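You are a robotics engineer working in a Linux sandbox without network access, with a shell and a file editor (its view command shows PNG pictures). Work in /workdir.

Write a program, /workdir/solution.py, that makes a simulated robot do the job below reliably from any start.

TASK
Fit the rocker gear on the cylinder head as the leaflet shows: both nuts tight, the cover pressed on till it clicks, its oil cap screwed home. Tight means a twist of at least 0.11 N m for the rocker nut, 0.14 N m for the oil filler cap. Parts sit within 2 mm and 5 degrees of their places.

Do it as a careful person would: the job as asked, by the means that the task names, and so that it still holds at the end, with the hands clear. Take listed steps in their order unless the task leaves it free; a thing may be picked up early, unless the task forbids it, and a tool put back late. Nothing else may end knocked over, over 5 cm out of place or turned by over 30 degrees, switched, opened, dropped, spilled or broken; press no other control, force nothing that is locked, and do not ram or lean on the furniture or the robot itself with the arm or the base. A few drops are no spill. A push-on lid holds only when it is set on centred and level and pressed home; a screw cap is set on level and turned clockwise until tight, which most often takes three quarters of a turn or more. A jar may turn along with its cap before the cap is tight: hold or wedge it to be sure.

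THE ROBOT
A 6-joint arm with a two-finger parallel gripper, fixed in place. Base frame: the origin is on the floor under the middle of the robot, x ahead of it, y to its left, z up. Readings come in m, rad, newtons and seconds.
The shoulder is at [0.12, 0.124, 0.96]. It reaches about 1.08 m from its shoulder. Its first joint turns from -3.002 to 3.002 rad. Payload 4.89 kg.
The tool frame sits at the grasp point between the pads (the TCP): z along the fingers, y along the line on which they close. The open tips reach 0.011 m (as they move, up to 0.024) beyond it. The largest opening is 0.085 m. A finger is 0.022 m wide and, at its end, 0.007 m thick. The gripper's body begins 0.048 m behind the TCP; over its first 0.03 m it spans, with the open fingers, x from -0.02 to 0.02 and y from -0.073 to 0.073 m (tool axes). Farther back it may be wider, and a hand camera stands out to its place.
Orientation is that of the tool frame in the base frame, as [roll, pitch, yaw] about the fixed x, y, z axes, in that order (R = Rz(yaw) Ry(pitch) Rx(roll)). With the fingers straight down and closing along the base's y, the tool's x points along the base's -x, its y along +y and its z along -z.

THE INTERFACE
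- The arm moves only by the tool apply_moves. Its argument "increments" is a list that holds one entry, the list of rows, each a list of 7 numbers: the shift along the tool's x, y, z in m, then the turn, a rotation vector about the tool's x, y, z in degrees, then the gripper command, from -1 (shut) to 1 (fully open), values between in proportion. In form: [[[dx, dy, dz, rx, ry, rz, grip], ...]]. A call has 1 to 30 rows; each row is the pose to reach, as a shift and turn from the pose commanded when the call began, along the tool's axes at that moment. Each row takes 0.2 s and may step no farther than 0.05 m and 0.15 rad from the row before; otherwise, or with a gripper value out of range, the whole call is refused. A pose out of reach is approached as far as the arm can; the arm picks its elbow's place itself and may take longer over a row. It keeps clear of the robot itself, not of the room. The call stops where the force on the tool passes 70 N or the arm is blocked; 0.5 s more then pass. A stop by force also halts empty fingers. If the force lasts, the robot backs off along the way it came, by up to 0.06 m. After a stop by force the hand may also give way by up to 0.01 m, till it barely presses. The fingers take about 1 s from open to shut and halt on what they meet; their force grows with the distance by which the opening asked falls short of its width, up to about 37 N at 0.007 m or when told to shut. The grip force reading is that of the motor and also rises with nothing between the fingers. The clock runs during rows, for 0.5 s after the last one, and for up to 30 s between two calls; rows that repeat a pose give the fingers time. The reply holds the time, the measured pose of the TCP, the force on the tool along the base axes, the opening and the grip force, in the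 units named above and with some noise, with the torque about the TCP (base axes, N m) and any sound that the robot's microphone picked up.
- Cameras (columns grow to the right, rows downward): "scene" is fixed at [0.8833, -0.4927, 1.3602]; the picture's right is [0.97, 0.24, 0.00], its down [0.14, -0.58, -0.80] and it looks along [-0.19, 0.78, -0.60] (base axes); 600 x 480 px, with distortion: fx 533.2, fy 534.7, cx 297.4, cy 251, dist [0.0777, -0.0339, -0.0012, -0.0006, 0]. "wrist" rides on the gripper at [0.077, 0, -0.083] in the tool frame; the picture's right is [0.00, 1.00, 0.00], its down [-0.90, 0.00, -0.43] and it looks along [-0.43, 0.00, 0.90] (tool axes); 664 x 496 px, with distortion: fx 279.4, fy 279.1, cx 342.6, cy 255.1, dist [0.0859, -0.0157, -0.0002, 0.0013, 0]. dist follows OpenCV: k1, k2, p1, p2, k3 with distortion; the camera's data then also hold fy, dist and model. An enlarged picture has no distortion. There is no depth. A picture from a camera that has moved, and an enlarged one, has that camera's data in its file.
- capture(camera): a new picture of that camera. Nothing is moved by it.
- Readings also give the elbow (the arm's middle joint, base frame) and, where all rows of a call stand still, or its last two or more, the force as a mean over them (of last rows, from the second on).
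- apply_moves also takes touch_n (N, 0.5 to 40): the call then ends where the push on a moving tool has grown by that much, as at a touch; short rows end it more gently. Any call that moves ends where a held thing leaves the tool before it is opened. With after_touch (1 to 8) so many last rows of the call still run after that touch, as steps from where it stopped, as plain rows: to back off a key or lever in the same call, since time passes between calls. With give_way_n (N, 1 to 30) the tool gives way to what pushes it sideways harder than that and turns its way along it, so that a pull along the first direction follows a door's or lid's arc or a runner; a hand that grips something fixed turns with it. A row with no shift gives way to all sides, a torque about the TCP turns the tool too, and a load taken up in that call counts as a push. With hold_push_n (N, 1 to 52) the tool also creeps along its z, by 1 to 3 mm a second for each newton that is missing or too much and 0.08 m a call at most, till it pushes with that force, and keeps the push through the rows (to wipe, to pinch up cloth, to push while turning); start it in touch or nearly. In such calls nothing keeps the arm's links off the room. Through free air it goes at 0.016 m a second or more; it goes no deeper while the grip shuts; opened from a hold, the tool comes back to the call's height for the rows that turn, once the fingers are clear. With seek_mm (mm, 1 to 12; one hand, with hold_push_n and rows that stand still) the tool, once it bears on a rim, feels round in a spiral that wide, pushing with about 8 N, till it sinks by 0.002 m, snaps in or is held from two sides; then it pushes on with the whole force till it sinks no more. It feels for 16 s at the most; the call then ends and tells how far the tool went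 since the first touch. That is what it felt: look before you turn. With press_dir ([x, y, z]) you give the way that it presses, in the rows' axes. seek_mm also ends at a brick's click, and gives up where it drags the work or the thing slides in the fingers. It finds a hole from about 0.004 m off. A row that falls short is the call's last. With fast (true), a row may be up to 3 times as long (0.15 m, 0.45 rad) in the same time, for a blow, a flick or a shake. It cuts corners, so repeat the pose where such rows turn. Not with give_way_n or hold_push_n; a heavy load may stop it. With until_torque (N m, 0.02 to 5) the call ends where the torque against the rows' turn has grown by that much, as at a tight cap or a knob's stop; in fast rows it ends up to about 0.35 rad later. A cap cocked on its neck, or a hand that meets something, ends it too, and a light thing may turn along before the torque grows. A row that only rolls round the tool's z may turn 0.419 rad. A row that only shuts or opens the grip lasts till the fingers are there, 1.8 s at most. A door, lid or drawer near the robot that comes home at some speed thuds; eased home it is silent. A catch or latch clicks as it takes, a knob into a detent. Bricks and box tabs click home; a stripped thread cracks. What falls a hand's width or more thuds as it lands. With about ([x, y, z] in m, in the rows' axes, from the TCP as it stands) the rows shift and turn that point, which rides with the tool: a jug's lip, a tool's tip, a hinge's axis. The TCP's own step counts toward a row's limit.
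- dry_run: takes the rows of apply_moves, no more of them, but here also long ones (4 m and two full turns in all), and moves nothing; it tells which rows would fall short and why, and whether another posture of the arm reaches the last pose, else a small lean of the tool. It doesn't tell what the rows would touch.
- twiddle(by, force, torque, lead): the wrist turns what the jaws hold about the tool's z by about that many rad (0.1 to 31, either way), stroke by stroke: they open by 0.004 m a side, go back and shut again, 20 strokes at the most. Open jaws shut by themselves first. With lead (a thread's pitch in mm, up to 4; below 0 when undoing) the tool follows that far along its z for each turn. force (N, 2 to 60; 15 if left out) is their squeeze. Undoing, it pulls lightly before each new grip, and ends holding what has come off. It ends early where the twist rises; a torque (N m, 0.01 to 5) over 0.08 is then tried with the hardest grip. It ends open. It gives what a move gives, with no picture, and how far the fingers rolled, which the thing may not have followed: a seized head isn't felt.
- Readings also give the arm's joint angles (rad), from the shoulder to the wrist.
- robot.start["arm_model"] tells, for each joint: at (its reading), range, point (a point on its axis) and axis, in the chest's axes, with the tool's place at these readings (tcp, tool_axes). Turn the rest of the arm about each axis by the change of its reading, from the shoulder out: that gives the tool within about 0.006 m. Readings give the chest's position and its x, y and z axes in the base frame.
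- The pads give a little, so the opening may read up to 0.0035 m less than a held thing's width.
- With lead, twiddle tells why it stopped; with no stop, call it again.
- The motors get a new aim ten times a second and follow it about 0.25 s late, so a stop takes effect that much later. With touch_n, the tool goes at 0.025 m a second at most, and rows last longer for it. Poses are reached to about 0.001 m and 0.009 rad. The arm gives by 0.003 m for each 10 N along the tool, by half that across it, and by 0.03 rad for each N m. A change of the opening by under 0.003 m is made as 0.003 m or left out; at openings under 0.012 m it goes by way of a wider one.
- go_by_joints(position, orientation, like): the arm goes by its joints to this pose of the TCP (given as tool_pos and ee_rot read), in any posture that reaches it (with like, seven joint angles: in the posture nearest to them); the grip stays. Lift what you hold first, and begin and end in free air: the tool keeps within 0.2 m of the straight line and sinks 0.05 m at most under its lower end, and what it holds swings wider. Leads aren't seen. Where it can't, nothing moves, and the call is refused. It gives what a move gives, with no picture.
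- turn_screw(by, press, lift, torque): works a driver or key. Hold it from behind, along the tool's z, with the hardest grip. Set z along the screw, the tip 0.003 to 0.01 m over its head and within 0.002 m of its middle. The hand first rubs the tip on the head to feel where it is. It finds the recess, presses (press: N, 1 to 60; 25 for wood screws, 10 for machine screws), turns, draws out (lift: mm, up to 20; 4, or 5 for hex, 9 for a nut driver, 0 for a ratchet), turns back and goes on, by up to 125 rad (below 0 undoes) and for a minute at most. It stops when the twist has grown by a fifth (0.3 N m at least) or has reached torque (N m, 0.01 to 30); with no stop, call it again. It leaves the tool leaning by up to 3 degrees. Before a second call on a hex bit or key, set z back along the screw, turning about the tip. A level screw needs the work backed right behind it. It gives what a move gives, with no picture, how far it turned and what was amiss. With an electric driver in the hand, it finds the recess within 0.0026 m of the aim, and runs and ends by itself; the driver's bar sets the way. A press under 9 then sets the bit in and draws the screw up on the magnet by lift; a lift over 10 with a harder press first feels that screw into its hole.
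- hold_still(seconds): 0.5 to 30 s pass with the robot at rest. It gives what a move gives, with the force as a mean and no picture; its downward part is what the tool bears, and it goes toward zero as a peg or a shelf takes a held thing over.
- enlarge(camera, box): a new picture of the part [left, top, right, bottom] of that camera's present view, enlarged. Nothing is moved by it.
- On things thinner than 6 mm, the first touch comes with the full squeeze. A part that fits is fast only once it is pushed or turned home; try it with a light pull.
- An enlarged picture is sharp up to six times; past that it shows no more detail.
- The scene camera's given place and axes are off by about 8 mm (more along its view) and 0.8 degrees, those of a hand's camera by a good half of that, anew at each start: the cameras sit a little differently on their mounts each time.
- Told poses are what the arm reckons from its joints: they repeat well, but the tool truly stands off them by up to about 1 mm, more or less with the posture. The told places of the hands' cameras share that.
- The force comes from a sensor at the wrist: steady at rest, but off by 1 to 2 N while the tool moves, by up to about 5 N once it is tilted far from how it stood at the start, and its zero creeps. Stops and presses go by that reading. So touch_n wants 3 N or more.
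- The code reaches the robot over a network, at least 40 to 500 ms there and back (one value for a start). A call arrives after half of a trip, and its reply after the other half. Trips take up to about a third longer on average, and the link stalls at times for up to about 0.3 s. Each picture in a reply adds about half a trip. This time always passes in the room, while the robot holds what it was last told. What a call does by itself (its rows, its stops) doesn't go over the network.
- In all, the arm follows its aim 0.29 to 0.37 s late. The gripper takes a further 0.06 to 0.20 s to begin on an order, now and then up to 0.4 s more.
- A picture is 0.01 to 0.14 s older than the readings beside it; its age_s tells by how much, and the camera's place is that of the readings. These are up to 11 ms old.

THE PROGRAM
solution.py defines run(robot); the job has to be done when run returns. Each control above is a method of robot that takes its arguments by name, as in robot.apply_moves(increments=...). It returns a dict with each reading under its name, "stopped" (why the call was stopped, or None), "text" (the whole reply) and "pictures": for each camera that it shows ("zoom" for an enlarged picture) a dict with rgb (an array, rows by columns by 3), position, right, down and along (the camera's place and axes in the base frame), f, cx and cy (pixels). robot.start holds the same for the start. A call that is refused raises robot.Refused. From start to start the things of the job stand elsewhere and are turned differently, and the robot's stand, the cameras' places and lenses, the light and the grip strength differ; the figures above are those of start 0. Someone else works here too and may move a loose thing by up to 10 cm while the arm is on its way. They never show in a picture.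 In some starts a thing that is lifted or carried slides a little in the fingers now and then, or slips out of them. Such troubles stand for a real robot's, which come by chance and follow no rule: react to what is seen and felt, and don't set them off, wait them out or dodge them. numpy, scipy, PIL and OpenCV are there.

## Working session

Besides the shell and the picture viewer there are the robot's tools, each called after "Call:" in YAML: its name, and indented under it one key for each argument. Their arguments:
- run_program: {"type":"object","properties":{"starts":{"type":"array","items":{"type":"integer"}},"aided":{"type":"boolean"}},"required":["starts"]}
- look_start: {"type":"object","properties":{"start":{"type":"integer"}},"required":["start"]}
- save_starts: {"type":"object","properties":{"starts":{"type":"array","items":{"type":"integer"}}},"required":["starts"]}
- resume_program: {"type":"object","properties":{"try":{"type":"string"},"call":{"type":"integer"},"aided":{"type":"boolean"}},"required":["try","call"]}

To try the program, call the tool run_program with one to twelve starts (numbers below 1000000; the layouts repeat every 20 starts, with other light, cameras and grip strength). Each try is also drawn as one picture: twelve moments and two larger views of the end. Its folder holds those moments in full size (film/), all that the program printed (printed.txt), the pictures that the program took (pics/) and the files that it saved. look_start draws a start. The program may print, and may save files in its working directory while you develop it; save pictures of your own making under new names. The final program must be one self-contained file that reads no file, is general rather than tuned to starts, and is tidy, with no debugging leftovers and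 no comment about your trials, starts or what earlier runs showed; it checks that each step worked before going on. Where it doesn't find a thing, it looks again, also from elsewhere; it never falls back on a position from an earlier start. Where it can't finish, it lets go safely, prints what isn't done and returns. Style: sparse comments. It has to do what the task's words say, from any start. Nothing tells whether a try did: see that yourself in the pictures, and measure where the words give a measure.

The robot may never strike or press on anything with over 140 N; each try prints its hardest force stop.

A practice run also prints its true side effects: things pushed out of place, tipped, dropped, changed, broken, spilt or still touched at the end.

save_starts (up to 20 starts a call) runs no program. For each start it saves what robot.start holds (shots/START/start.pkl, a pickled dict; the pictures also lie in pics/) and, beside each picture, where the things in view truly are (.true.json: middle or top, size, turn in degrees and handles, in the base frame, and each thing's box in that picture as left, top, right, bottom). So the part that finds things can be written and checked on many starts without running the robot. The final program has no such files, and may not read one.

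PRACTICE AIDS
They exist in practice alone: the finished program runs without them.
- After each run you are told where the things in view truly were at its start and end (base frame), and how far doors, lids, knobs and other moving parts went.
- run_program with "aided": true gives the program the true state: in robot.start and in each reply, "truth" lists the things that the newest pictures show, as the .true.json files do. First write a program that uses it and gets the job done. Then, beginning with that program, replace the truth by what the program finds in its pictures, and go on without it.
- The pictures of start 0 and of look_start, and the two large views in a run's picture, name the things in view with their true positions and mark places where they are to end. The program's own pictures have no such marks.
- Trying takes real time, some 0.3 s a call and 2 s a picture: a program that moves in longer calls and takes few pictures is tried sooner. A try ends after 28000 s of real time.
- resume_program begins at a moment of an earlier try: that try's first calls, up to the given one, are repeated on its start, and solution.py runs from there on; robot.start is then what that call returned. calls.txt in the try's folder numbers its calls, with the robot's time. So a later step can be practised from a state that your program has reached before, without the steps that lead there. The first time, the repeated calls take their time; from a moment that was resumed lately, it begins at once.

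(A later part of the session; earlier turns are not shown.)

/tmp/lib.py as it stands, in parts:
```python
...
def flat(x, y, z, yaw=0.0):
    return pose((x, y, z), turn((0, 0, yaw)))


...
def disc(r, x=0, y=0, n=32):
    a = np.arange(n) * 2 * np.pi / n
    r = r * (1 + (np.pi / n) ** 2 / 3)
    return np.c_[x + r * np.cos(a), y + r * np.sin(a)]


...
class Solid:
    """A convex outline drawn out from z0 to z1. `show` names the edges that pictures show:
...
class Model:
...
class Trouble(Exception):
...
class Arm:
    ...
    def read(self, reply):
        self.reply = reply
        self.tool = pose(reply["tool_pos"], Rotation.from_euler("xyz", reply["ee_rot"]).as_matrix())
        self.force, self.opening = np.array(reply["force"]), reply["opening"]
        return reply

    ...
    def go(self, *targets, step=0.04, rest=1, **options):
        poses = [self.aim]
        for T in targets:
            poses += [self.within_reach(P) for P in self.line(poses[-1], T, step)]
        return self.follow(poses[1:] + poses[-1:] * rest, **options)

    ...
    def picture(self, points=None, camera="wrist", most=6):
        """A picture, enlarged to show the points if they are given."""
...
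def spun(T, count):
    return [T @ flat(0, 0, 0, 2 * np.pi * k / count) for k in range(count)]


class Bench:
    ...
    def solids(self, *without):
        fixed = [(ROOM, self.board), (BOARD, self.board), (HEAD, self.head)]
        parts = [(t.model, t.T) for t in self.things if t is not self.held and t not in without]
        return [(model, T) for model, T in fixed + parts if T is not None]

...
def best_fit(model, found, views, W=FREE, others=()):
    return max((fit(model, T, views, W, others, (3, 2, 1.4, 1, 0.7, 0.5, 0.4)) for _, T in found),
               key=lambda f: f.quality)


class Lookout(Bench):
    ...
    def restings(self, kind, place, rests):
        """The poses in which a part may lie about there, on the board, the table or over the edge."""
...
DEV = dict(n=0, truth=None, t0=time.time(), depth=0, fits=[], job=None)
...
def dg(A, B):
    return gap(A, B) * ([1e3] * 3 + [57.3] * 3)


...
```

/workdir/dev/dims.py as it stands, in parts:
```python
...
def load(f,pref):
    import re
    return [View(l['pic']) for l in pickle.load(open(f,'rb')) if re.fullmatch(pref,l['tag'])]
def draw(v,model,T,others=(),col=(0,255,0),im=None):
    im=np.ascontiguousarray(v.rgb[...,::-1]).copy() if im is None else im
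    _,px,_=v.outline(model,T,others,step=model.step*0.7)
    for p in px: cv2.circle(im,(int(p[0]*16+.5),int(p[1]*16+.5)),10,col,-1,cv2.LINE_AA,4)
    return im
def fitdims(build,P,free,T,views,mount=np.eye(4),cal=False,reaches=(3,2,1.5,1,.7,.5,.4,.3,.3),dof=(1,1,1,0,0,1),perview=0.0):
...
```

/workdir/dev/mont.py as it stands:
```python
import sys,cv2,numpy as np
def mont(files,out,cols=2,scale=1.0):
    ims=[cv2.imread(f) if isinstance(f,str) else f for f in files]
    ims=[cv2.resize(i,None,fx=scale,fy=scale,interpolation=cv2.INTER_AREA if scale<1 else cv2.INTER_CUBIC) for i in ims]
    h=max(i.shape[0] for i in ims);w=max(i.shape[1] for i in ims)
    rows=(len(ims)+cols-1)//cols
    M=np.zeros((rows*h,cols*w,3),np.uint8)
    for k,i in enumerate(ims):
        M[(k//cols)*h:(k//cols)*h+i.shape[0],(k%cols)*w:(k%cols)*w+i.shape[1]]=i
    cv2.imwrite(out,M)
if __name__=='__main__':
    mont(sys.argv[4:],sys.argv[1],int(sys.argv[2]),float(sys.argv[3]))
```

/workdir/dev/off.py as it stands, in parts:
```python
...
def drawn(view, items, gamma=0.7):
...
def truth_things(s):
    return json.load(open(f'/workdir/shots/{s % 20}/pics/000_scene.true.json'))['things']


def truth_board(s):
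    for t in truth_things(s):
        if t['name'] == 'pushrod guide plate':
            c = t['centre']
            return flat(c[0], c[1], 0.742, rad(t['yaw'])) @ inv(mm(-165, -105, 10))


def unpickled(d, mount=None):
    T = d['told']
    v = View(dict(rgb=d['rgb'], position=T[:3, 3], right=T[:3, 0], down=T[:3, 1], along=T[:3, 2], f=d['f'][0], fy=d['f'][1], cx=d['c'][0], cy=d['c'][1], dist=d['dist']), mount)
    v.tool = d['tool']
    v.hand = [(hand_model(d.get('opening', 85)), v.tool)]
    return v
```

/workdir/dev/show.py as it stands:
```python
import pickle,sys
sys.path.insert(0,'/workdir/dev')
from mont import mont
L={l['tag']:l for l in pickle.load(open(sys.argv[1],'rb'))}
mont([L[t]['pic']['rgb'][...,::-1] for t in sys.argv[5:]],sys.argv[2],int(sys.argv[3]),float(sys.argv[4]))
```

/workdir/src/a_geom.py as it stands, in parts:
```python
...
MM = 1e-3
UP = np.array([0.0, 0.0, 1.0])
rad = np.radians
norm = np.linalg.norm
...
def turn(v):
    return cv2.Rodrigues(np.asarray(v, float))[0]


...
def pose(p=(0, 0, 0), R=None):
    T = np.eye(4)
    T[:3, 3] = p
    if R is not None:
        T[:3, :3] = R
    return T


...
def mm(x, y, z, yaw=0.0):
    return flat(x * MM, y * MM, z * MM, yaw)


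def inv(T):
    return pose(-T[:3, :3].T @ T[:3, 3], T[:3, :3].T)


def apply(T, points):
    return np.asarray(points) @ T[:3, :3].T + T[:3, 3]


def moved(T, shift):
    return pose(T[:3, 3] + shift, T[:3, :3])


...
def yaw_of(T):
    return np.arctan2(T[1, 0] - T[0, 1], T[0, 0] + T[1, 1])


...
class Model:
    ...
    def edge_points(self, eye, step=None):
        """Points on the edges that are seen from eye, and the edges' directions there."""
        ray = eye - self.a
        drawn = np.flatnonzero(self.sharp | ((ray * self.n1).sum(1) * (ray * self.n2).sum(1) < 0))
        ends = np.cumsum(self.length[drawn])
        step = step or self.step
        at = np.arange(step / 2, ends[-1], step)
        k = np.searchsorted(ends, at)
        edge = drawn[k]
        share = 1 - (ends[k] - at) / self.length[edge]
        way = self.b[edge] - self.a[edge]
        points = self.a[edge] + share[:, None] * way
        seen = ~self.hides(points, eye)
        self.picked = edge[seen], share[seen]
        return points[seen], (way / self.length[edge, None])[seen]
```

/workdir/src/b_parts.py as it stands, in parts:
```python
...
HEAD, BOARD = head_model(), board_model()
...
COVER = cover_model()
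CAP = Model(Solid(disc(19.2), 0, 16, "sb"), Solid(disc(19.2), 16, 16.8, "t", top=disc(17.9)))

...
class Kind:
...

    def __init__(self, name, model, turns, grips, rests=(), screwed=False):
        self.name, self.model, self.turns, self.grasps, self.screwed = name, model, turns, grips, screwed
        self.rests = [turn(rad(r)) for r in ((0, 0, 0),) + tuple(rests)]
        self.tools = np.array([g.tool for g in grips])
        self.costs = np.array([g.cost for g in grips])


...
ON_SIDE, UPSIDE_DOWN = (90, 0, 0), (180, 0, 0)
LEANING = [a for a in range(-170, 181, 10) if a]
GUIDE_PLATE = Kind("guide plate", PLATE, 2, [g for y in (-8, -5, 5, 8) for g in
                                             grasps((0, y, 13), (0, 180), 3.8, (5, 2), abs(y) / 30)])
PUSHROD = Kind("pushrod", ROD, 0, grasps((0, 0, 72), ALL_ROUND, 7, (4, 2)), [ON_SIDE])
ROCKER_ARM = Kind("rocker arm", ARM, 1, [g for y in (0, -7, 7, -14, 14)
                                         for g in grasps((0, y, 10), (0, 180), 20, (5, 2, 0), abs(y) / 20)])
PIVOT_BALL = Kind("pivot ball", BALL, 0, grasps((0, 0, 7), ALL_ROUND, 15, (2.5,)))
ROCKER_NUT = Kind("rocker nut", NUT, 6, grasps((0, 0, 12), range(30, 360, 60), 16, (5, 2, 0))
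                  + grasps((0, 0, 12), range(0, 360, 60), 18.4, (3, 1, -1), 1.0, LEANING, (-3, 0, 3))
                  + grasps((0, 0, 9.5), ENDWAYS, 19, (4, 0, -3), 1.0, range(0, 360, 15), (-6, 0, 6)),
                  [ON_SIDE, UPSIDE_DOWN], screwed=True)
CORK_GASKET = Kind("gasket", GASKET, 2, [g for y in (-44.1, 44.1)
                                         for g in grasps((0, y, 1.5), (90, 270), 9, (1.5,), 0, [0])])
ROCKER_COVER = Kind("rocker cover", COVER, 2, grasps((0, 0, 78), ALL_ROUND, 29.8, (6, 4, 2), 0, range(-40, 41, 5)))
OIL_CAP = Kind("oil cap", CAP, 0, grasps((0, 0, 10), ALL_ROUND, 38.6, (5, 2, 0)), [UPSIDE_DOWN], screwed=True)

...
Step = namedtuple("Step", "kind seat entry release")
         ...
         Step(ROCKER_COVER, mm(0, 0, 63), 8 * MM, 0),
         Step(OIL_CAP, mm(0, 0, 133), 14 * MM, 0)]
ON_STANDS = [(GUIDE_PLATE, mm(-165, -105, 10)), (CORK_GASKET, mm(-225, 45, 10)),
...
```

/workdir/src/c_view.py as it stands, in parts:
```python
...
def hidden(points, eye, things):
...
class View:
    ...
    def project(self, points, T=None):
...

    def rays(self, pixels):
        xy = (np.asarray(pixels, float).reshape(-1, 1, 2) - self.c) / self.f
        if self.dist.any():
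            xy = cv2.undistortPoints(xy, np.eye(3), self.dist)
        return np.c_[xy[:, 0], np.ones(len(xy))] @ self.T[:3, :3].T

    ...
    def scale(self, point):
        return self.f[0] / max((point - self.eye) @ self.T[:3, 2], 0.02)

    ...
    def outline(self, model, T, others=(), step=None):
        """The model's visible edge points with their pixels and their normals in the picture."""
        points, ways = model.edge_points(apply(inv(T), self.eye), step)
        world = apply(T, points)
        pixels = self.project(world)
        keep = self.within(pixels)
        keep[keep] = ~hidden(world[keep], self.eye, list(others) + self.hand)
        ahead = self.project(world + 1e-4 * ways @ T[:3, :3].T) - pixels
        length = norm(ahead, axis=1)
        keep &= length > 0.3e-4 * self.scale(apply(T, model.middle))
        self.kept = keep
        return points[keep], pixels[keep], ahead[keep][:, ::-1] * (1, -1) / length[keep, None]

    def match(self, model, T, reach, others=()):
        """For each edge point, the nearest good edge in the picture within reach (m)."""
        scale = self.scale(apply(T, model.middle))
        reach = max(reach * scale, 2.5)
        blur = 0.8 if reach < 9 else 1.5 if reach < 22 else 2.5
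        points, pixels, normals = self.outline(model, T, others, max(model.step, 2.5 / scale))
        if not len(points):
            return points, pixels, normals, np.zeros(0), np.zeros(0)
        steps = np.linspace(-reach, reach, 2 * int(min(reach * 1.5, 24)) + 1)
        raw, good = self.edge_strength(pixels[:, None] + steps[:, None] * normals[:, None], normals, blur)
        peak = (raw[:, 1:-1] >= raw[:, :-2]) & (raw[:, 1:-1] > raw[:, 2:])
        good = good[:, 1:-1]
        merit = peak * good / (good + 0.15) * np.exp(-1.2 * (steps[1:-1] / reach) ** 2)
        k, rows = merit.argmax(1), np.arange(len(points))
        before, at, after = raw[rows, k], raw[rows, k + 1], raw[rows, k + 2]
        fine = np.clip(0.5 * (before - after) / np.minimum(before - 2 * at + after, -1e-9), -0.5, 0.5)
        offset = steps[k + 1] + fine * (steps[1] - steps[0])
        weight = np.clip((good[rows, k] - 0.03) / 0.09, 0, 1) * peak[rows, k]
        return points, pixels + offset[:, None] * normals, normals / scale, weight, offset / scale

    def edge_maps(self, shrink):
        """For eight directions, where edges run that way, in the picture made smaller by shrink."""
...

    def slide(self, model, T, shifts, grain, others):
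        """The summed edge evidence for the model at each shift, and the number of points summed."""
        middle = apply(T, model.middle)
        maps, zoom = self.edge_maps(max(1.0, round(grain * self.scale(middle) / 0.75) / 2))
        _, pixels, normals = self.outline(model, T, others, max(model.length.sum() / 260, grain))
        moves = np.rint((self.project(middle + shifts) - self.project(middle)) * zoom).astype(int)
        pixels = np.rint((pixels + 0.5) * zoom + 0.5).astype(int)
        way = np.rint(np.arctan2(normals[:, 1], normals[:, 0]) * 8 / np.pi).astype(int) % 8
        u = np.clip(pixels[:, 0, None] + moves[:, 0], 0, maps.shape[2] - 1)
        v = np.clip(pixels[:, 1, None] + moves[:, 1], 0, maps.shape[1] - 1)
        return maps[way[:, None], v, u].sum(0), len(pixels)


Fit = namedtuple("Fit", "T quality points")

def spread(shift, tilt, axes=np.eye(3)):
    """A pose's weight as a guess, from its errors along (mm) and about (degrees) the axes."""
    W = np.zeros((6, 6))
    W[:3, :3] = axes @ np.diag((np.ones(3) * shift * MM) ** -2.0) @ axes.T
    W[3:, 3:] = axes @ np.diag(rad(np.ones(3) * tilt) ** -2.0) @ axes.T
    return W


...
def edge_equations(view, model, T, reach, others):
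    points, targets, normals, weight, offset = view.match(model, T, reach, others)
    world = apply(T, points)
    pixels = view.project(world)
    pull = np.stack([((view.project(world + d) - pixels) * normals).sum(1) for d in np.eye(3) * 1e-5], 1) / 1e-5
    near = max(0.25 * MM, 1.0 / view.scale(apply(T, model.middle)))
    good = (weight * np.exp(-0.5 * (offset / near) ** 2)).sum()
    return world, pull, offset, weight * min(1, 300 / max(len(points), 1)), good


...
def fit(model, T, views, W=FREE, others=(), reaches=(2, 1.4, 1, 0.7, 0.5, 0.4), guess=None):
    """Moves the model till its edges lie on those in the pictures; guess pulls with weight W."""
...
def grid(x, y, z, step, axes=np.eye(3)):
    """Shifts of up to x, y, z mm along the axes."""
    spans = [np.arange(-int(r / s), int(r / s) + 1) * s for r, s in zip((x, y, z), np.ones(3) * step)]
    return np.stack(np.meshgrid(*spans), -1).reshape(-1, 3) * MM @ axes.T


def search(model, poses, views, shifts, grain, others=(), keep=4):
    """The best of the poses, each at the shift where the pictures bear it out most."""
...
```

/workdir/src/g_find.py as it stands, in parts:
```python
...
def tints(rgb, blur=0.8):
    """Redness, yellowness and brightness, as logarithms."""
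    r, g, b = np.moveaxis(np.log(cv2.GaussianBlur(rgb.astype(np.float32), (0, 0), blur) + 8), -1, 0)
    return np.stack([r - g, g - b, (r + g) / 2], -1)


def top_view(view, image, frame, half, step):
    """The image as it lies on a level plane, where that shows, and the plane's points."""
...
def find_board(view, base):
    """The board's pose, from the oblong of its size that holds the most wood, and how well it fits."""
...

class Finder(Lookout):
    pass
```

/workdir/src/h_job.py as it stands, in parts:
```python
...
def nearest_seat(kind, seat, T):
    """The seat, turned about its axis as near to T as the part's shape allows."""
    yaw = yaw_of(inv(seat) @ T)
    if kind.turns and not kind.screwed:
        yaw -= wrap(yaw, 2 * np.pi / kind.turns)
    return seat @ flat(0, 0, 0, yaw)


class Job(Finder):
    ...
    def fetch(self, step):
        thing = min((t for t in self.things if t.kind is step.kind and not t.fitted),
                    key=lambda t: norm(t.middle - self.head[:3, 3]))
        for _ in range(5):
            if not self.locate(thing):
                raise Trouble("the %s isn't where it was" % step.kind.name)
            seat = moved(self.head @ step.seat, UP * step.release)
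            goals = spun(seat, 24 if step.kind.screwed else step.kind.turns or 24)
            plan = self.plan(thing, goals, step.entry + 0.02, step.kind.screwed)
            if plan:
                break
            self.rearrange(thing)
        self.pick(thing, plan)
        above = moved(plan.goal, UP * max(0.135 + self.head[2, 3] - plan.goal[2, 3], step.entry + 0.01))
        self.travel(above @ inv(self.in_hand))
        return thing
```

View /tmp/m0.png

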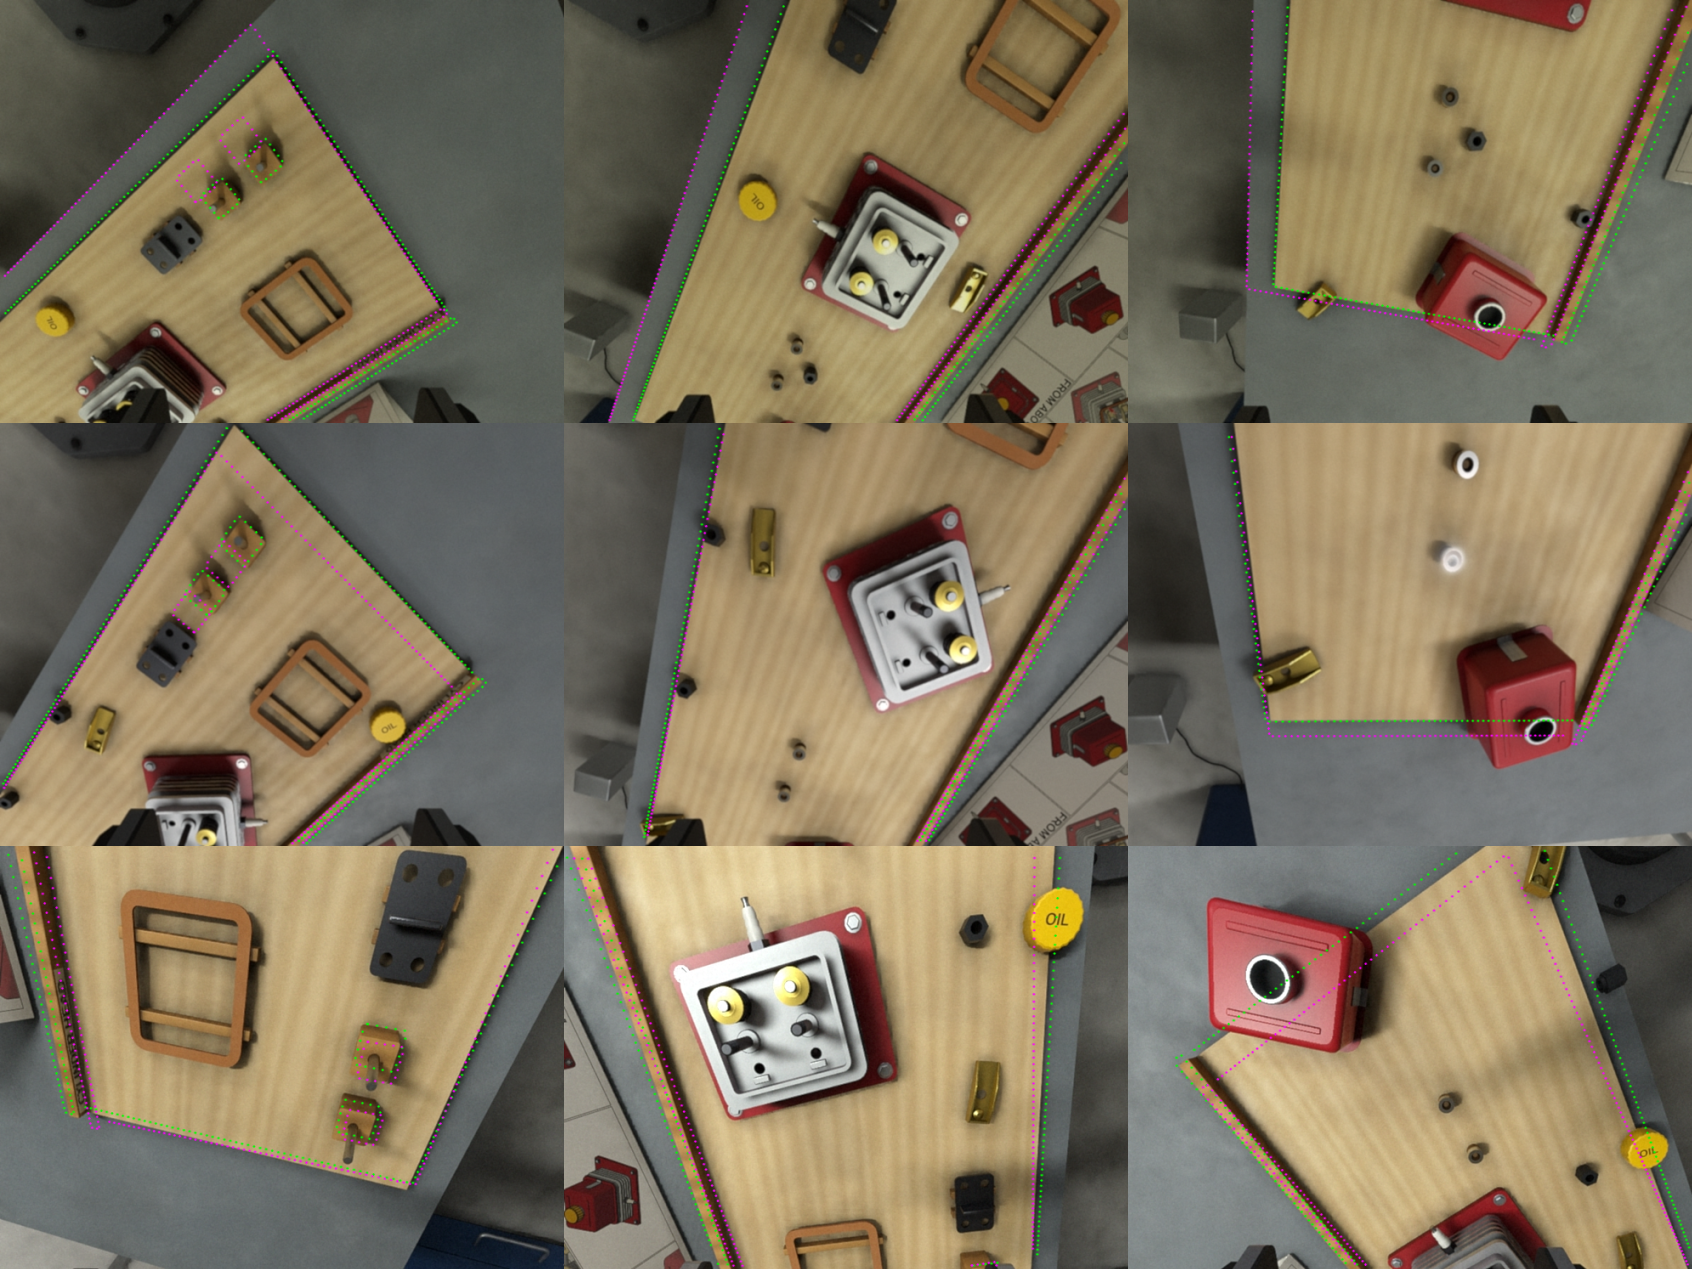

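```bash
cd /workdir; python3 - <<'EOF'
import pickle
L=pickle.load(open('runs/004_start0/log.pkl','rb'))
print([l['tag'] for l in L]); print(L[0].keys())
EOF
python3 dev/show.py runs/004_start0/log.pkl /tmp/m0.png 3 0.8 $(python3 -c "
import pickle
print(*[l['tag'] for l in pickle.load(open('runs/004_start0/log.pkl','rb')) if l['tag'].startswith(('cap','cover'))][:9])"); cat dev/dims.py | head -60
```

```text
['head_full0', 'head0', 'head_full1', 'head1', 'head_full2', 'head2', 'head_full3', 'head3', 'head_full4', 'head4', 'head_full5', 'head5', 'head_full6', 'head6', 'head_full7', 'head7', 'head_full8', 'head8', 'head_full9', 'head9', 'head_full10', 'head10', 'plate_full0', 'plate0', 'plate_full1', 'plate1', 'plate_full2', 'plate2', 'plate_full3', 'plate3', 'plate_full4', 'plate4', 'rod_full0', 'rod0', 'rod_full1', 'rod1', 'rod_full2', 'rod2', 'gasket_full0', 'gasket0', 'gasket_full1', 'gasket1', 'gasket_full2', 'gasket2', 'ball_full0', 'ball0', 'ball_full1', 'ball1', 'ball_full2', 'ball2', 'nut_full0', 'nut0', 'nut_full1', 'nut1', 'nut_full2', 'nut2', 'arm_full0', 'arm0', 'arm_full1', 'arm1', 'arm_full2', 'arm2', 'arm_full3', 'arm3', 'arm_full4', 'arm4', 'armb_full0', 'armb0', 'armb_full1', 'armb1', 'armb_full2', 'armb2', 'armb_full3', 'armb3', 'cap_full0', 'cap0', 'cap_full1', 'cap1', 'cap_full2', 'cap2', 'cover_full0', 'cover0', 'cover_full1', 'cover1', 'cover_full2', 'cover2', 'cover_full3', 'cover3', 'leaf_full0', 'leaf0', 'leaf_-1_-1', 'leaf_-1_1', 'leaf_0_-1', 'leaf_0_1', 'leaf_1_-1', 'leaf_1_1', 'grip0', 'grip1', 'grip2', 'closed']
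dict_keys(['tag', 'pic', 'p', 'R', 'q'])
import pickle,sys
exec(open('/workdir/src/a_geom.py').read()); exec(open('/workdir/src/c_view.py').read())
sys.path.insert(0,'/workdir/dev')
from mont import mont
def load(f,pref):
    import re
    return [View(l['pic']) for l in pickle.load(open(f,'rb')) if re.fullmatch(pref,l['tag'])]
def draw(v,model,T,others=(),col=(0,255,0),im=None):
    im=np.ascontiguousarray(v.rgb[...,::-1]).copy() if im is None else im
    _,px,_=v.outline(model,T,others,step=model.step*0.7)
    for p in px: cv2.circle(im,(int(p[0]*16+.5),int(p[1]*16+.5)),10,col,-1,cv2.LINE_AA,4)
    return im
def fitdims(build,P,free,T,views,mount=np.eye(4),cal=False,reaches=(3,2,1.5,1,.7,.5,.4,.3,.3),dof=(1,1,1,0,0,1),perview=0.0):
    P=dict(P); ex=[np.zeros(6) for v in views]
    for reach in reaches:
      for rep in range(2):
        m=build(**P); data=[]
        for v,e in zip(views,ex):
            v.correct(nudged(mount,e))
            pts,tg,n,w,off=v.match(m,T,reach*MM)
            data.append((m.picked[0][v.kept],m.picked[1][v.kept],tg,n,w))
        nf=len(free); nv=len(views)
        def res(x,m=None):
            m=m or build(**{**P,**{k:P[k]+x[12+i]/MM for i,k in enumerate(free)}})
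            T2=nudged(T,x[:6]); M2=nudged(mount,x[6:12]); out=[]
            for j,(v,(e,s,tg,n,w)) in enumerate(zip(views,data)):
                p=m.a[e]+s[:,None]*(m.b[e]-m.a[e])
                out.append(((v.project(apply(T2,p),v.told@nudged(M2,ex[j]+x[12+nf+6*j:18+nf+6*j]))-tg)*n).sum(1))
            return np.concatenate(out)
        N=12+nf+6*nv
        r=res(np.zeros(N),m); w0=np.concatenate([d[4] for d in data])
        act=[i for i in range(6) if dof[i]]+(list(range(6,12)) if cal else [])+list(range(12,12+nf))+(list(range(12+nf,N)) if perview else [])
        J=np.array([(res(np.eye(N)[i]*1e-6,None if 12<=i<12+nf else m)-r)/1e-6 for i in act]).T
        sig=np.array([1,1,1,1,1,1]+[1]*6+[0.003]*nf+[perview,perview,perview,perview*2,perview*2,perview*2]*nv)[act]
        x0=np.r_[np.zeros(12+nf),np.concatenate(ex)][act]
        dx=np.zeros(len(act))
        for it in range(4):
            rr=r+J@dx; w=w0/(1+(rr/(0.3*reach*MM))**2)**2/(0.3*MM)**2
            Hm=J.T@(J*w[:,None])+np.diag(1/sig**2)
            dx=-np.linalg.solve(Hm,J.T@(w*r)+x0/sig**2)
        x=np.zeros(N);x[act]=dx
        T=nudged(T,x[:6]); mount=nudged(mount,x[6:12])
        for i,k in enumerate(free): P[k]+=x[12+i]/MM
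        for j in range(nv): ex[j]=ex[j]+x[12+nf+6*j:18+nf+6*j]
    sd=np.zeros(N);sd[act]=np.sqrt(np.diag(np.linalg.inv(Hm)))
    for v,e in zip(views,ex): v.correct(nudged(mount,e))
    print('med res mm',np.median(np.abs(rr[w0>.5]))/MM,'n',len(rr),'inl',np.mean((np.abs(rr)<.15*MM)*w0))
    print('T',(T[:3,3]/MM).round(2),np.degrees(turn_of(T[:3,:3])).round(2),'tilt',np.degrees(tilt_of(T)).round(2))
    print(', '.join('%s=%.2f'%(k,P[k])+('(?)' if sd[12+i]>.3*MM else '') for i,k in enumerate(free)))
    if cal: print('mount',(mount[:3,3]/MM).round(2),np.degrees(turn_of(mount[:3,:3])).round(3))
    if perview: print(np.array(ex).__mul__([1e3]*3+[57.3]*3).round(2))
    return P,T,mount
```

View /tmp/m0.png

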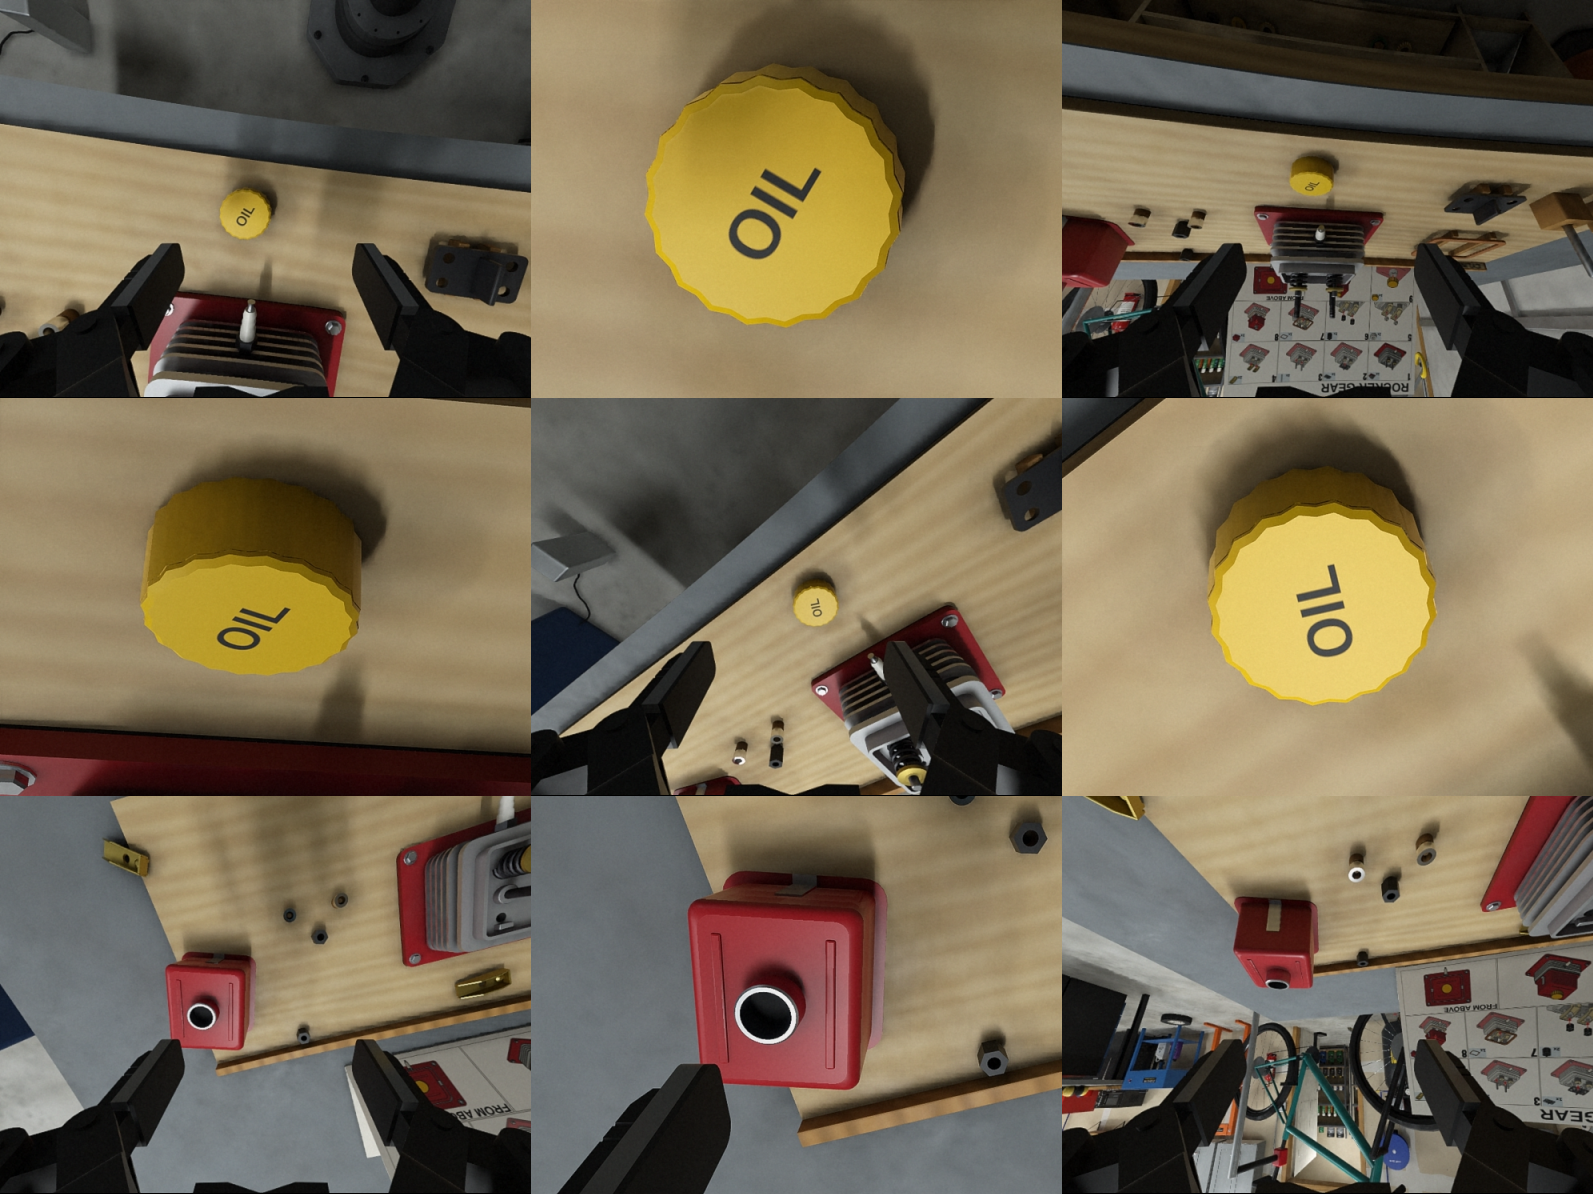

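```bash
cd /workdir; cat > /tmp/w6.py <<'EOF'
exec(open('/workdir/dev/dims.py').read())
V=load('/workdir/runs/004_start0/log.pkl',r'cap\d')
def build(r,h1,h2,r2): return Model(Solid(disc(r),0,h1,"sbt"),Solid(disc(r),h1,h2,"t",top=disc(r2)))
for dof in ((1,1,1,0,0,0),):
    P,T,m=fitdims(build,dict(r=19.1,h1=16,h2=17,r2=18.1),['r','h1','h2','r2'],flat(0.614,0.2,0.732),V,dof=dof,perview=0.003,reaches=(6,4,3,2,1.5,1,.8,.7,.6,.6))
mont([draw(v,build(**P),T) for v in V],'/tmp/m0.png',3,0.9)
EOF
python3 /tmp/w6.py; grep -h -o '"name": "oil filler cap[^}]*' shots/0/pics/000_scene.true.json
```

```text
med res mm 0.17157349500331767 n 932 inl 0.38459071060547256
T [614.09 197.14 731.19] [0. 0. 0.] tilt 0.0
r=18.81(?), h1=17.64(?), h2=18.17(?), r2=18.21(?)
[[ 1.06  0.39  2.16  0.11 -0.01 -0.  ]
 [ 1.2   1.59 -3.3  -0.18 -0.01 -0.07]
 [-0.64  1.89  1.96 -0.17 -0.06  0.01]]
"name": "oil filler cap", "centre": [0.614, 0.2, 0.74], "size": [0.039, 0.039, 0.017], "yaw": -159.0, "tilt": 0, "foot_top_z": [0.732, 0.749], "box": [231, 278, 252, 299]
```

View /tmp/m0.png

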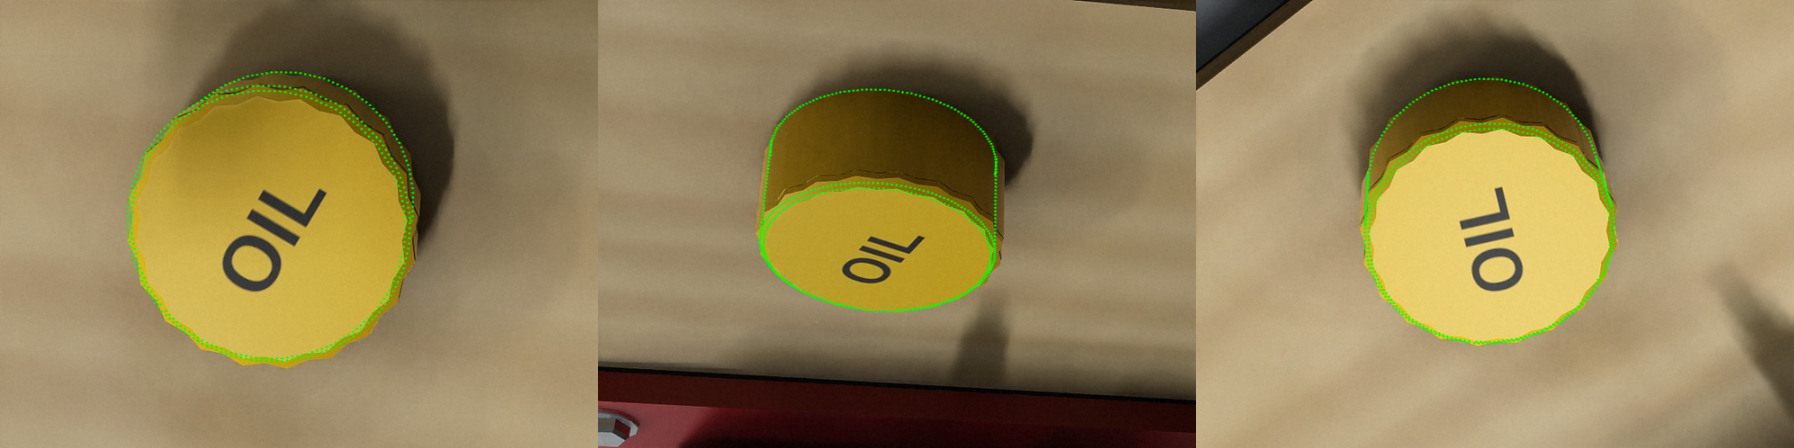

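```bash
cd /workdir; python3 - <<'EOF'
p='src/c_view.py'; s=open(p).read()
old=s[s.index("    def slide(self"):s.index("Fit = namedtuple")]
new='''    def slide(self, model, T, shifts, grain, others):
        """The summed edge evidence for the model at each shift, and the number of points summed."""
        points, pixels, normals = self.outline(model, T, others, max(model.length.sum() / 260, grain))
        if not len(points):
            return np.zeros(len(shifts)), 0
        world = apply(T, points)
        maps, zoom = self.edge_maps(max(1.0, round(grain * self.scale(world.mean(0)) / 0.75) / 2))
        moves = (self.motion(world) * zoom[:, None]).astype(np.float32) @ shifts.T.astype(np.float32)
        u, v = (moves + ((pixels + 0.5) * zoom + 1).astype(np.float32)[..., None]).astype(int).swapaxes(0, 1)
        way = np.rint(np.arctan2(normals[:, 1], normals[:, 0]) * 8 / np.pi).astype(int) % 8
        return maps[way[:, None], v.clip(0, maps.shape[1] - 1), u.clip(0, maps.shape[2] - 1)].sum(0), len(pixels)


'''
s=s.replace(old,new)
s=s.replace('''    def rays(self, pixels):''','''    def motion(self, points):
        """How each point's pixel moves as the point shifts along x, y and z."""
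        return (self.project(points[:, None] + 1e-5 * np.eye(3)) - self.project(points)[:, None]).swapaxes(1, 2) / 1e-5

    def rays(self, pixels):''')
s=s.replace('''    pixels = view.project(world)
    pull = np.stack([((view.project(world + d) - pixels) * normals).sum(1) for d in np.eye(3) * 1e-5], 1) / 1e-5
''','''    pull = (view.motion(world) * normals[..., None]).sum(1)
''')
s=s.replace("points, targets, normals, weight, offset = view.match","points, normals, weight, offset = view.match")
s=s.replace("            return points, pixels, normals, np.zeros(0), np.zeros(0)","            return points, normals, np.zeros(0), np.zeros(0)")
s=s.replace("        return points, pixels + offset[:, None] * normals, normals / scale, weight, offset / scale","        return points, normals / scale, weight, offset / scale")
s=s.replace("        self.kept = keep\n","")
s=s.replace('''        return self.f[0] / max((point - self.eye) @ self.T[:3, 2], 0.02)''','''        return self.f[0] / max((point - self.eye) @ self.T[:3, 2], 0.05)''')
open(p,'w').write(s)
p='src/a_geom.py'; s=open(p).read()
s=s.replace("        self.picked = edge[seen], share[seen]\n","")
open(p,'w').write(s)
p='src/b_parts.py'; s=open(p).read()
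s=s.replace('''CAP = Model(Solid(disc(19.2), 0, 16, "sb"), Solid(disc(19.2), 16, 16.8, "t", top=disc(17.9)))''',
'''CAP = Model(Solid(disc(19.25), 0, 14, "sb", holes=[Solid(disc(15.6), 0, 14, "b")]), Solid(disc(19.25), 14, 16, "st"),
            Solid(disc(19.25), 16, 17, "t", top=disc(18.2)))''')
s=s.replace('''    def __init__(self, name, model, turns, grips, rests=(), screwed=False):
        self.name, self.model, self.turns, self.grasps, self.screwed = name, model, turns, grips, screwed
''','''    def __init__(self, name, model, colour, turns, grips, rests=(), pitch=0):
        self.name, self.model, self.colour, self.turns, self.grasps = name, model, colour, turns, grips
        self.pitch = pitch
''')
s=s.replace('''PLATE, 2, [g for y in (-8, -5, 5, 8) for g in
                                             grasps''','''PLATE, "grey", 2, [g for y in (-8, -5, 5, 8) for g in
                                                     grasps''')
s=s.replace('ROD, 0,','ROD, "grey", 0,').replace('''ARM, 1, [g for y in (0, -7, 7, -14, 14)
                                         for''','''ARM, "yellow", 1, [g for y in (0, -7, 7, -14, 14)
                                                   for''').replace('BALL, 0,','BALL, "grey", 0,').replace('NUT, 6,','NUT, "grey", 6,')
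s=s.replace('''GASKET, 2, [g for y in (-44.1, 44.1)
                                         for''','''GASKET, "brown", 2, [g for y in (-44.1, 44.1)
                                                  for''').replace('COVER, 2,','COVER, "red", 2,').replace('CAP, 0,','CAP, "yellow", 0,')
s=s.replace("[ON_SIDE, UPSIDE_DOWN], screwed=True)","[ON_SIDE, UPSIDE_DOWN], pitch=1.25)").replace("[UPSIDE_DOWN], screwed=True)","[UPSIDE_DOWN], pitch=3)")
s=s.replace("Step(OIL_CAP, mm(0, 0, 133), 14 * MM, 0)","Step(OIL_CAP, mm(0, 0, 138.5), 8.5 * MM, 0)")
s+='''LOOSE = [ROCKER_COVER, OIL_CAP, ROCKER_ARM, ROCKER_ARM, ROCKER_NUT, ROCKER_NUT]
'''
open(p,'w').write(s)

p='src/g_find.py'; s=open(p).read()
s=s[:s.index("class Finder")]
s+='''def ramp(x, low, high):
    return np.clip((x - low) / (high - low), 0, 1)


def likeness(tint, colour):
    """How much each point looks like a part of that colour, from its tint beside the wood's."""
    red, yellow, _ = np.moveaxis(tint, -1, 0)
    if colour == "red":
        return ramp(red - yellow, 0.3, 0.7)
    if colour == "yellow":
        return ramp(yellow - red, 0.15, 0.4)
    if colour == "brown":
        return ramp(red, 0.08, 0.2) * ramp(yellow, 0.05, 0.2)
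    coded = (128 + tint * (120, 120, 40)).clip(0, 255).astype(np.uint8)
    contrast = norm(coded.astype(np.float32) - cv2.medianBlur(coded, 35), axis=-1) / 40
    return ramp(contrast, 0.25, 0.8) * ramp(yellow, 0.2, 0.05) * ramp(red - yellow, 0.45, 0.3)


class Finder(Lookout):
    def candidates(self, view, model, colour, known):
        """Places where a view shows a patch of the colour that no known thing explains."""
        frame, step = self.board @ mm(0, -20, 7), 0.002
        tint, shown, points = top_view(view, tints(view.rgb), frame, (0.48, 0.185), step)
        on_board = shown & (np.abs(apply(inv(self.board), points)[..., :2]) < (0.35, 0.15)).all(-1)
        if on_board.sum() < 100:
            return []
        like = likeness((tint - np.median(tint[on_board], 0)) * shown[..., None], colour) * shown
        explained = np.zeros(like.shape, np.uint8)
        explained[like > 0] = hidden(points[like > 0], view.eye, known + view.hand)
        like *= 1 - cv2.dilate(explained, np.ones((5, 5)))
        like = cv2.GaussianBlur(like, (0, 0), 0.45 * min(model.radius, np.ptp(model.corners, axis=0).min() * 1.5) / step)
        places = []
        while len(places) < 5 and like.max() > 0.12:
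            peak = np.unravel_index(like.argmax(), like.shape)
            places.append((like[peak], points[peak]))
            like[norm(points - points[peak], axis=-1) < 0.9 * model.radius + 0.006] = 0
        return places

    def recognise(self, thing, views):
        """Poses in which the views may show the thing, the likeliest first."""
        kind, known, found = thing.kind, self.solids(thing)[1:], []
        reach, grain = kind.model.radius / MM * 0.4 + 5, np.clip(kind.model.radius / MM / 25, 1.0, 2.5)
        for view in views:
            for like, place in self.candidates(view, kind.model, kind.colour, known):
                poses = search(kind.model, self.restings(kind, place, kind.rests), [view], grid(reach, reach, 0, grain),
                               grain, known, 2)
                seen = best_fit(kind.model, poses, [view], spread((5, 5, 1), 5), known)
                if seen.quality > 0.3:
                    found.append((seen.quality + 0.5 * like, seen.T))
        return sorted(found, key=lambda f: -f[0])

    def find_bench(self):
        arm = self.arm
        start = moved(arm.aim, UP * 0.08)
        for swing_by in (0.4, -0.4, 0.8, -0.8, 0):
            for camera in ("scene", "wrist"):
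                found = find_board(arm.picture(camera=camera), arm.base)
                if found.quality > 0.5:
                    self.board = flat(*found.T[:3, 3], yaw_of(found.T))
                    return
            arm.go(moved(arm.aim, UP * (start[2, 3] - arm.aim[2, 3])), pose(arm.base, turn(UP * swing_by)) @ pose(-arm.base) @ start)
        raise Trouble("the work board isn't to be seen")

    def fit_board(self, views, reach, rise):
        found = search(BOARD, [self.board @ flat(0, 0, 0, rad(a)) for a in (-2, -1, 0, 1, 2)], views,
                       grid(reach, reach, rise, (3, 3, 7)), 4, self.solids()[2:], 3)
        self.board = max((fit(BOARD, T, views, spread((10, 10, rise / 5 + 0.1), (0.02, 0.02, 2)), self.solids()[2:],
                              (6, 4, 3, 2, 2)) for _, T in found), key=lambda f: f.quality).T

    def find_head(self, views):
        found = []
        for view in views:
            for _, place in self.candidates(view, HEAD, "red", [])[:2]:
                poses = spun(flat(*place[:2], self.board[2, 3]), 48)
                found.append(best_fit(HEAD, search(HEAD, poses, [view], grid(60, 60, 0, 3), 3), [view], spread(10, (0.5, 0.5, 5))))
        best = max(found, key=lambda f: (f.quality - 0.3) * f.points, default=Fit(None, 0, 0))
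        self.head = best.T if best.quality > 0.45 else None
'''
open(p,'w').write(s)
EOF
cat > /tmp/w7.py <<'EOF'
exec(open('/workdir/dev/off.py').read())
import sys
def offline(s,d):
    job=Job.__new__(Job); job.things=[]; job.held=None; job.head=None
    job.board=flat(*d['board'][:3,3],yaw_of(d['board']))
    return job
for s in range(20,30):
    d=pickle.load(open(f'/workdir/runs/011_start{s}/survey.pkl','rb'))
    views=[unpickled(v) for v in d['views']]
    job=offline(s,d); t=time.time()
    job.fit_board(views,54,49); t1=time.time()
    job.find_head(views)
    th=[t for t in truth_things(s) if t['name']=='small cylinder head'][0]; c=th['centre']
    H=flat(c[0],c[1],0.732,rad(th['yaw']))@mm(0,8,0)
    print(s,'board',dg(truth_board(s),job.board),'%.1fs'%(t1-t),'head',None if job.head is None else dg(H,job.head),'%.1fs'%(time.time()-t1),
      'q',sorted([(round(float(f[4].quality),2),f[4].points) for f in DEV['fits'] if f and f[0] is HEAD])[::-1][:6]); DEV['fits']=[]
EOF
sed -i 's/step.kind.screwed/step.kind.pitch/g; s/kind.screwed/kind.pitch/g' src/h_job.py; python3 /tmp/w7.py
```

```text
20 board [ 0.33 -3.79 -8.78 -0.   -0.   -0.3 ] 1.0s head [  1.65  -1.65 -14.05   0.01  -0.28   0.06] 2.3s q [(0.47, 1047), (0.44, 1025), (0.43, 409), (0.41, 421), (0.29, 505), (0.29, 474)]
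21 board [-7.12 -0.7  -6.65  0.01  0.01 -0.04] 0.9s head [-7.06 -3.84 -7.26 -0.11  0.31  2.34] 1.8s q [(0.5, 475), (0.38, 490), (0.34, 1099), (0.34, 1068), (0.34, 547), (0.31, 1136)]
22 board [-3.97 -0.13  6.66 -0.03 -0.02 -0.09] 0.7s head None 2.9s q [(0.43, 264), (0.34, 359), (0.28, 1041), (0.26, 1040), (0.23, 1070), (0.2, 1037)]
23 board [ -6.61  -5.88 -12.1    0.     0.    -0.16] 0.8s head [ 4.79 -6.05 -9.68 -0.41 -0.33  0.16] 2.0s q [(0.54, 488), (0.38, 498), (0.36, 1101), (0.34, 1097), (0.31, 1071), (0.3, 1065)]
24 board [ 3.19  1.72 -2.8   0.    0.   -0.2 ] 0.7s head [ 309.1  -197.86  -11.43   -0.18   -0.27  168.58] 1.8s q [(0.56, 191), (0.52, 212), (0.39, 464), (0.36, 391), (0.3, 214), (0.29, 187)]
25 board [ 0.53  1.29 -8.46 -0.01 -0.01  0.05] 0.7s head [-1.61 -0.88 -8.24  1.06  0.15  0.65] 1.7s q [(0.55, 1117), (0.51, 1121), (0.43, 519), (0.42, 528), (0.42, 516), (0.31, 1113)]
26 board [-4.33 -4.51  2.95  0.    0.   -0.  ] 0.7s head None 1.8s q [(0.33, 432), (0.32, 1031), (0.24, 1056), (0.24, 426), (0.22, 1021), (0.21, 1025)]
27 board [ 19.52   5.39 -18.58  -0.    -0.    -0.81] 0.6s head None 1.4s q [(0.41, 1051), (0.38, 1053), (0.31, 1058), (0.28, 1063), (0.21, 1051), (0.2, 1065)]
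28 board [-4.36 -4.81 -1.51 -0.    0.03  0.21] 0.6s head None 1.9s q [(0.35, 345), (0.27, 842), (0.27, 814), (0.25, 690), (0.24, 377), (0.23, 818)]
29 board [ -1.06  -2.06 -17.33  -0.01  -0.     0.22] 0.6s head [  1.98  -3.69 -18.31  -0.07   0.43   0.23] 1.6s q [(0.65, 477), (0.51, 1087), (0.39, 1076), (0.31, 1084), (0.26, 774), (0.25, 888)]
```

```bash
cd /workdir; cat > /tmp/w8.py <<'EOF'
exec(open('/workdir/dev/off.py').read())
def offline(s,d):
    job=Job.__new__(Job); job.things=[]; job.held=None; job.head=None
    job.board=flat(*d['board'][:3,3],yaw_of(d['board']))
    return job
ims=[]
for s in (22,24,26,27,28,21):
    d=pickle.load(open(f'/workdir/runs/011_start{s}/survey.pkl','rb'))
    views=[unpickled(v) for v in d['views']]
    job=offline(s,d)
    job.fit_board(views,54,49)
    th=[t for t in truth_things(s) if t['name']=='small cylinder head'][0]; c=th['centre']
    H=flat(c[0],c[1],0.732,rad(th['yaw']))@mm(0,8,0)
    v=views[1]
    C=job.candidates(v,HEAD,'red',[])
    print(s,[(round(float(l),2),(p-H[:3,3])*1e3) for l,p in C])
    f=fit(HEAD,H,[v],spread(10,(.5,.5,5)),reaches=(6,4,3,2,1.4,1,.7)); print('  from truth',f.quality,dg(H,f.T))
    poses=spun(flat(*C[0][1][:2],job.board[2,3]),48)
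    F=search(HEAD,poses,[v],grid(60,60,0,3),3); print('  ',[(round(float(a),3),dg(H,T)[[0,1,5]].round()) for a,T in F])
    ims.append(drawn(v,[(HEAD,f.T)],1))
mont(ims,'/tmp/m0.png',3,0.9)
EOF
python3 /tmp/w8.py | sed 's/array//g'
```

```text
22 [(0.37, ([247.8 ,   0.84,  13.8 ])), (0.14, ([-90.3 , -67.94,  13.7 ])), (0.13, ([-18.  ,  49.33,  13.66])), (0.12, ([247.98, 116.81,  13.73]))]
  from truth 0.7069881607542553 [-2.04  0.71  6.83 -0.06  0.09 -0.22]
   [(0.212, ([ 251.,   -2., -109.])), (0.206, ([266.,   7., 161.])), (0.204, ([ 209.,   10., -117.])), (0.202, ([251.,   4.,  79.]))]
24 [(0.48, ([ 307.36, -174.41,    4.17])), (0.21, ([ 213.79, -241.96,    4.17])), (0.16, ([-45.68, -31.73,   4.2 ])), (0.12, ([ 319.68, -289.01,    4.16]))]
  from truth 0.5175409155344687 [ 2.33 -1.58 -0.08 -0.66 -0.17  0.16]
   [(0.237, ([ 301., -195.,   -8.])), (0.237, ([ 298., -189.,   -1.])), (0.235, ([ 301., -195.,  172.])), (0.225, ([ 298., -192.,  180.]))]
26 [(0.35, ([222.68, -73.38,   9.94])), (0.2, ([ 139.23, -153.98,    9.94])), (0.15, ([-57.34, -36.59,   9.96]))]
  from truth 0.6104101006208256 [-3.99 -1.85  7.59  0.67 -0.09  0.54]
   [(0.217, ([190., -31.,  94.])), (0.215, ([220., -40., 177.])), (0.201, ([214., -43.,   4.])), (0.2, ([214., -40.,  12.]))]
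27 [(0.15, ([  3.69,  60.15, -11.58]))]
  from truth 0.3618921407930364 [-0.75 -0.2  -0.59 -0.04  0.29 -0.35]
   [(0.377, ([7., 0., 2.])), (0.345, ([   7.,    0., -179.])), (0.303, ([10.,  0., -6.])), (0.286, ([10.,  3.,  9.]))]
28 [(0.51, ([187.16, 114.89,   5.38])), (0.22, ([137.54,  10.71,   5.41])), (0.16, ([253.51,  19.12,   5.35])), (0.15, ([-62.37, -16.02,   5.52])), (0.12, ([ 75.06, 142.48,   5.44]))]
  from truth 0.4271107654376825 [-0.63 -2.34  0.94  0.13 -0.03  0.05]
   [(0.217, ([178.,  76.,  23.])), (0.207, ([175.,  73.,  98.])), (0.204, ([175.,  73., -83.])), (0.203, ([178.,  76.,  15.]))]
21 [(0.15, ([-59.16, -23.45,   0.35]))]
  from truth 0.503948860097503 [-6.54 -2.96 11.28 -0.32 -0.43  0.17]
   [(0.388, ([ -11.,   -2., -177.])), (0.385, ([-8., -5.,  4.])), (0.365, ([-11.,  -2.,  -4.])), (0.357, ([-11.,  -2., 176.]))]
```

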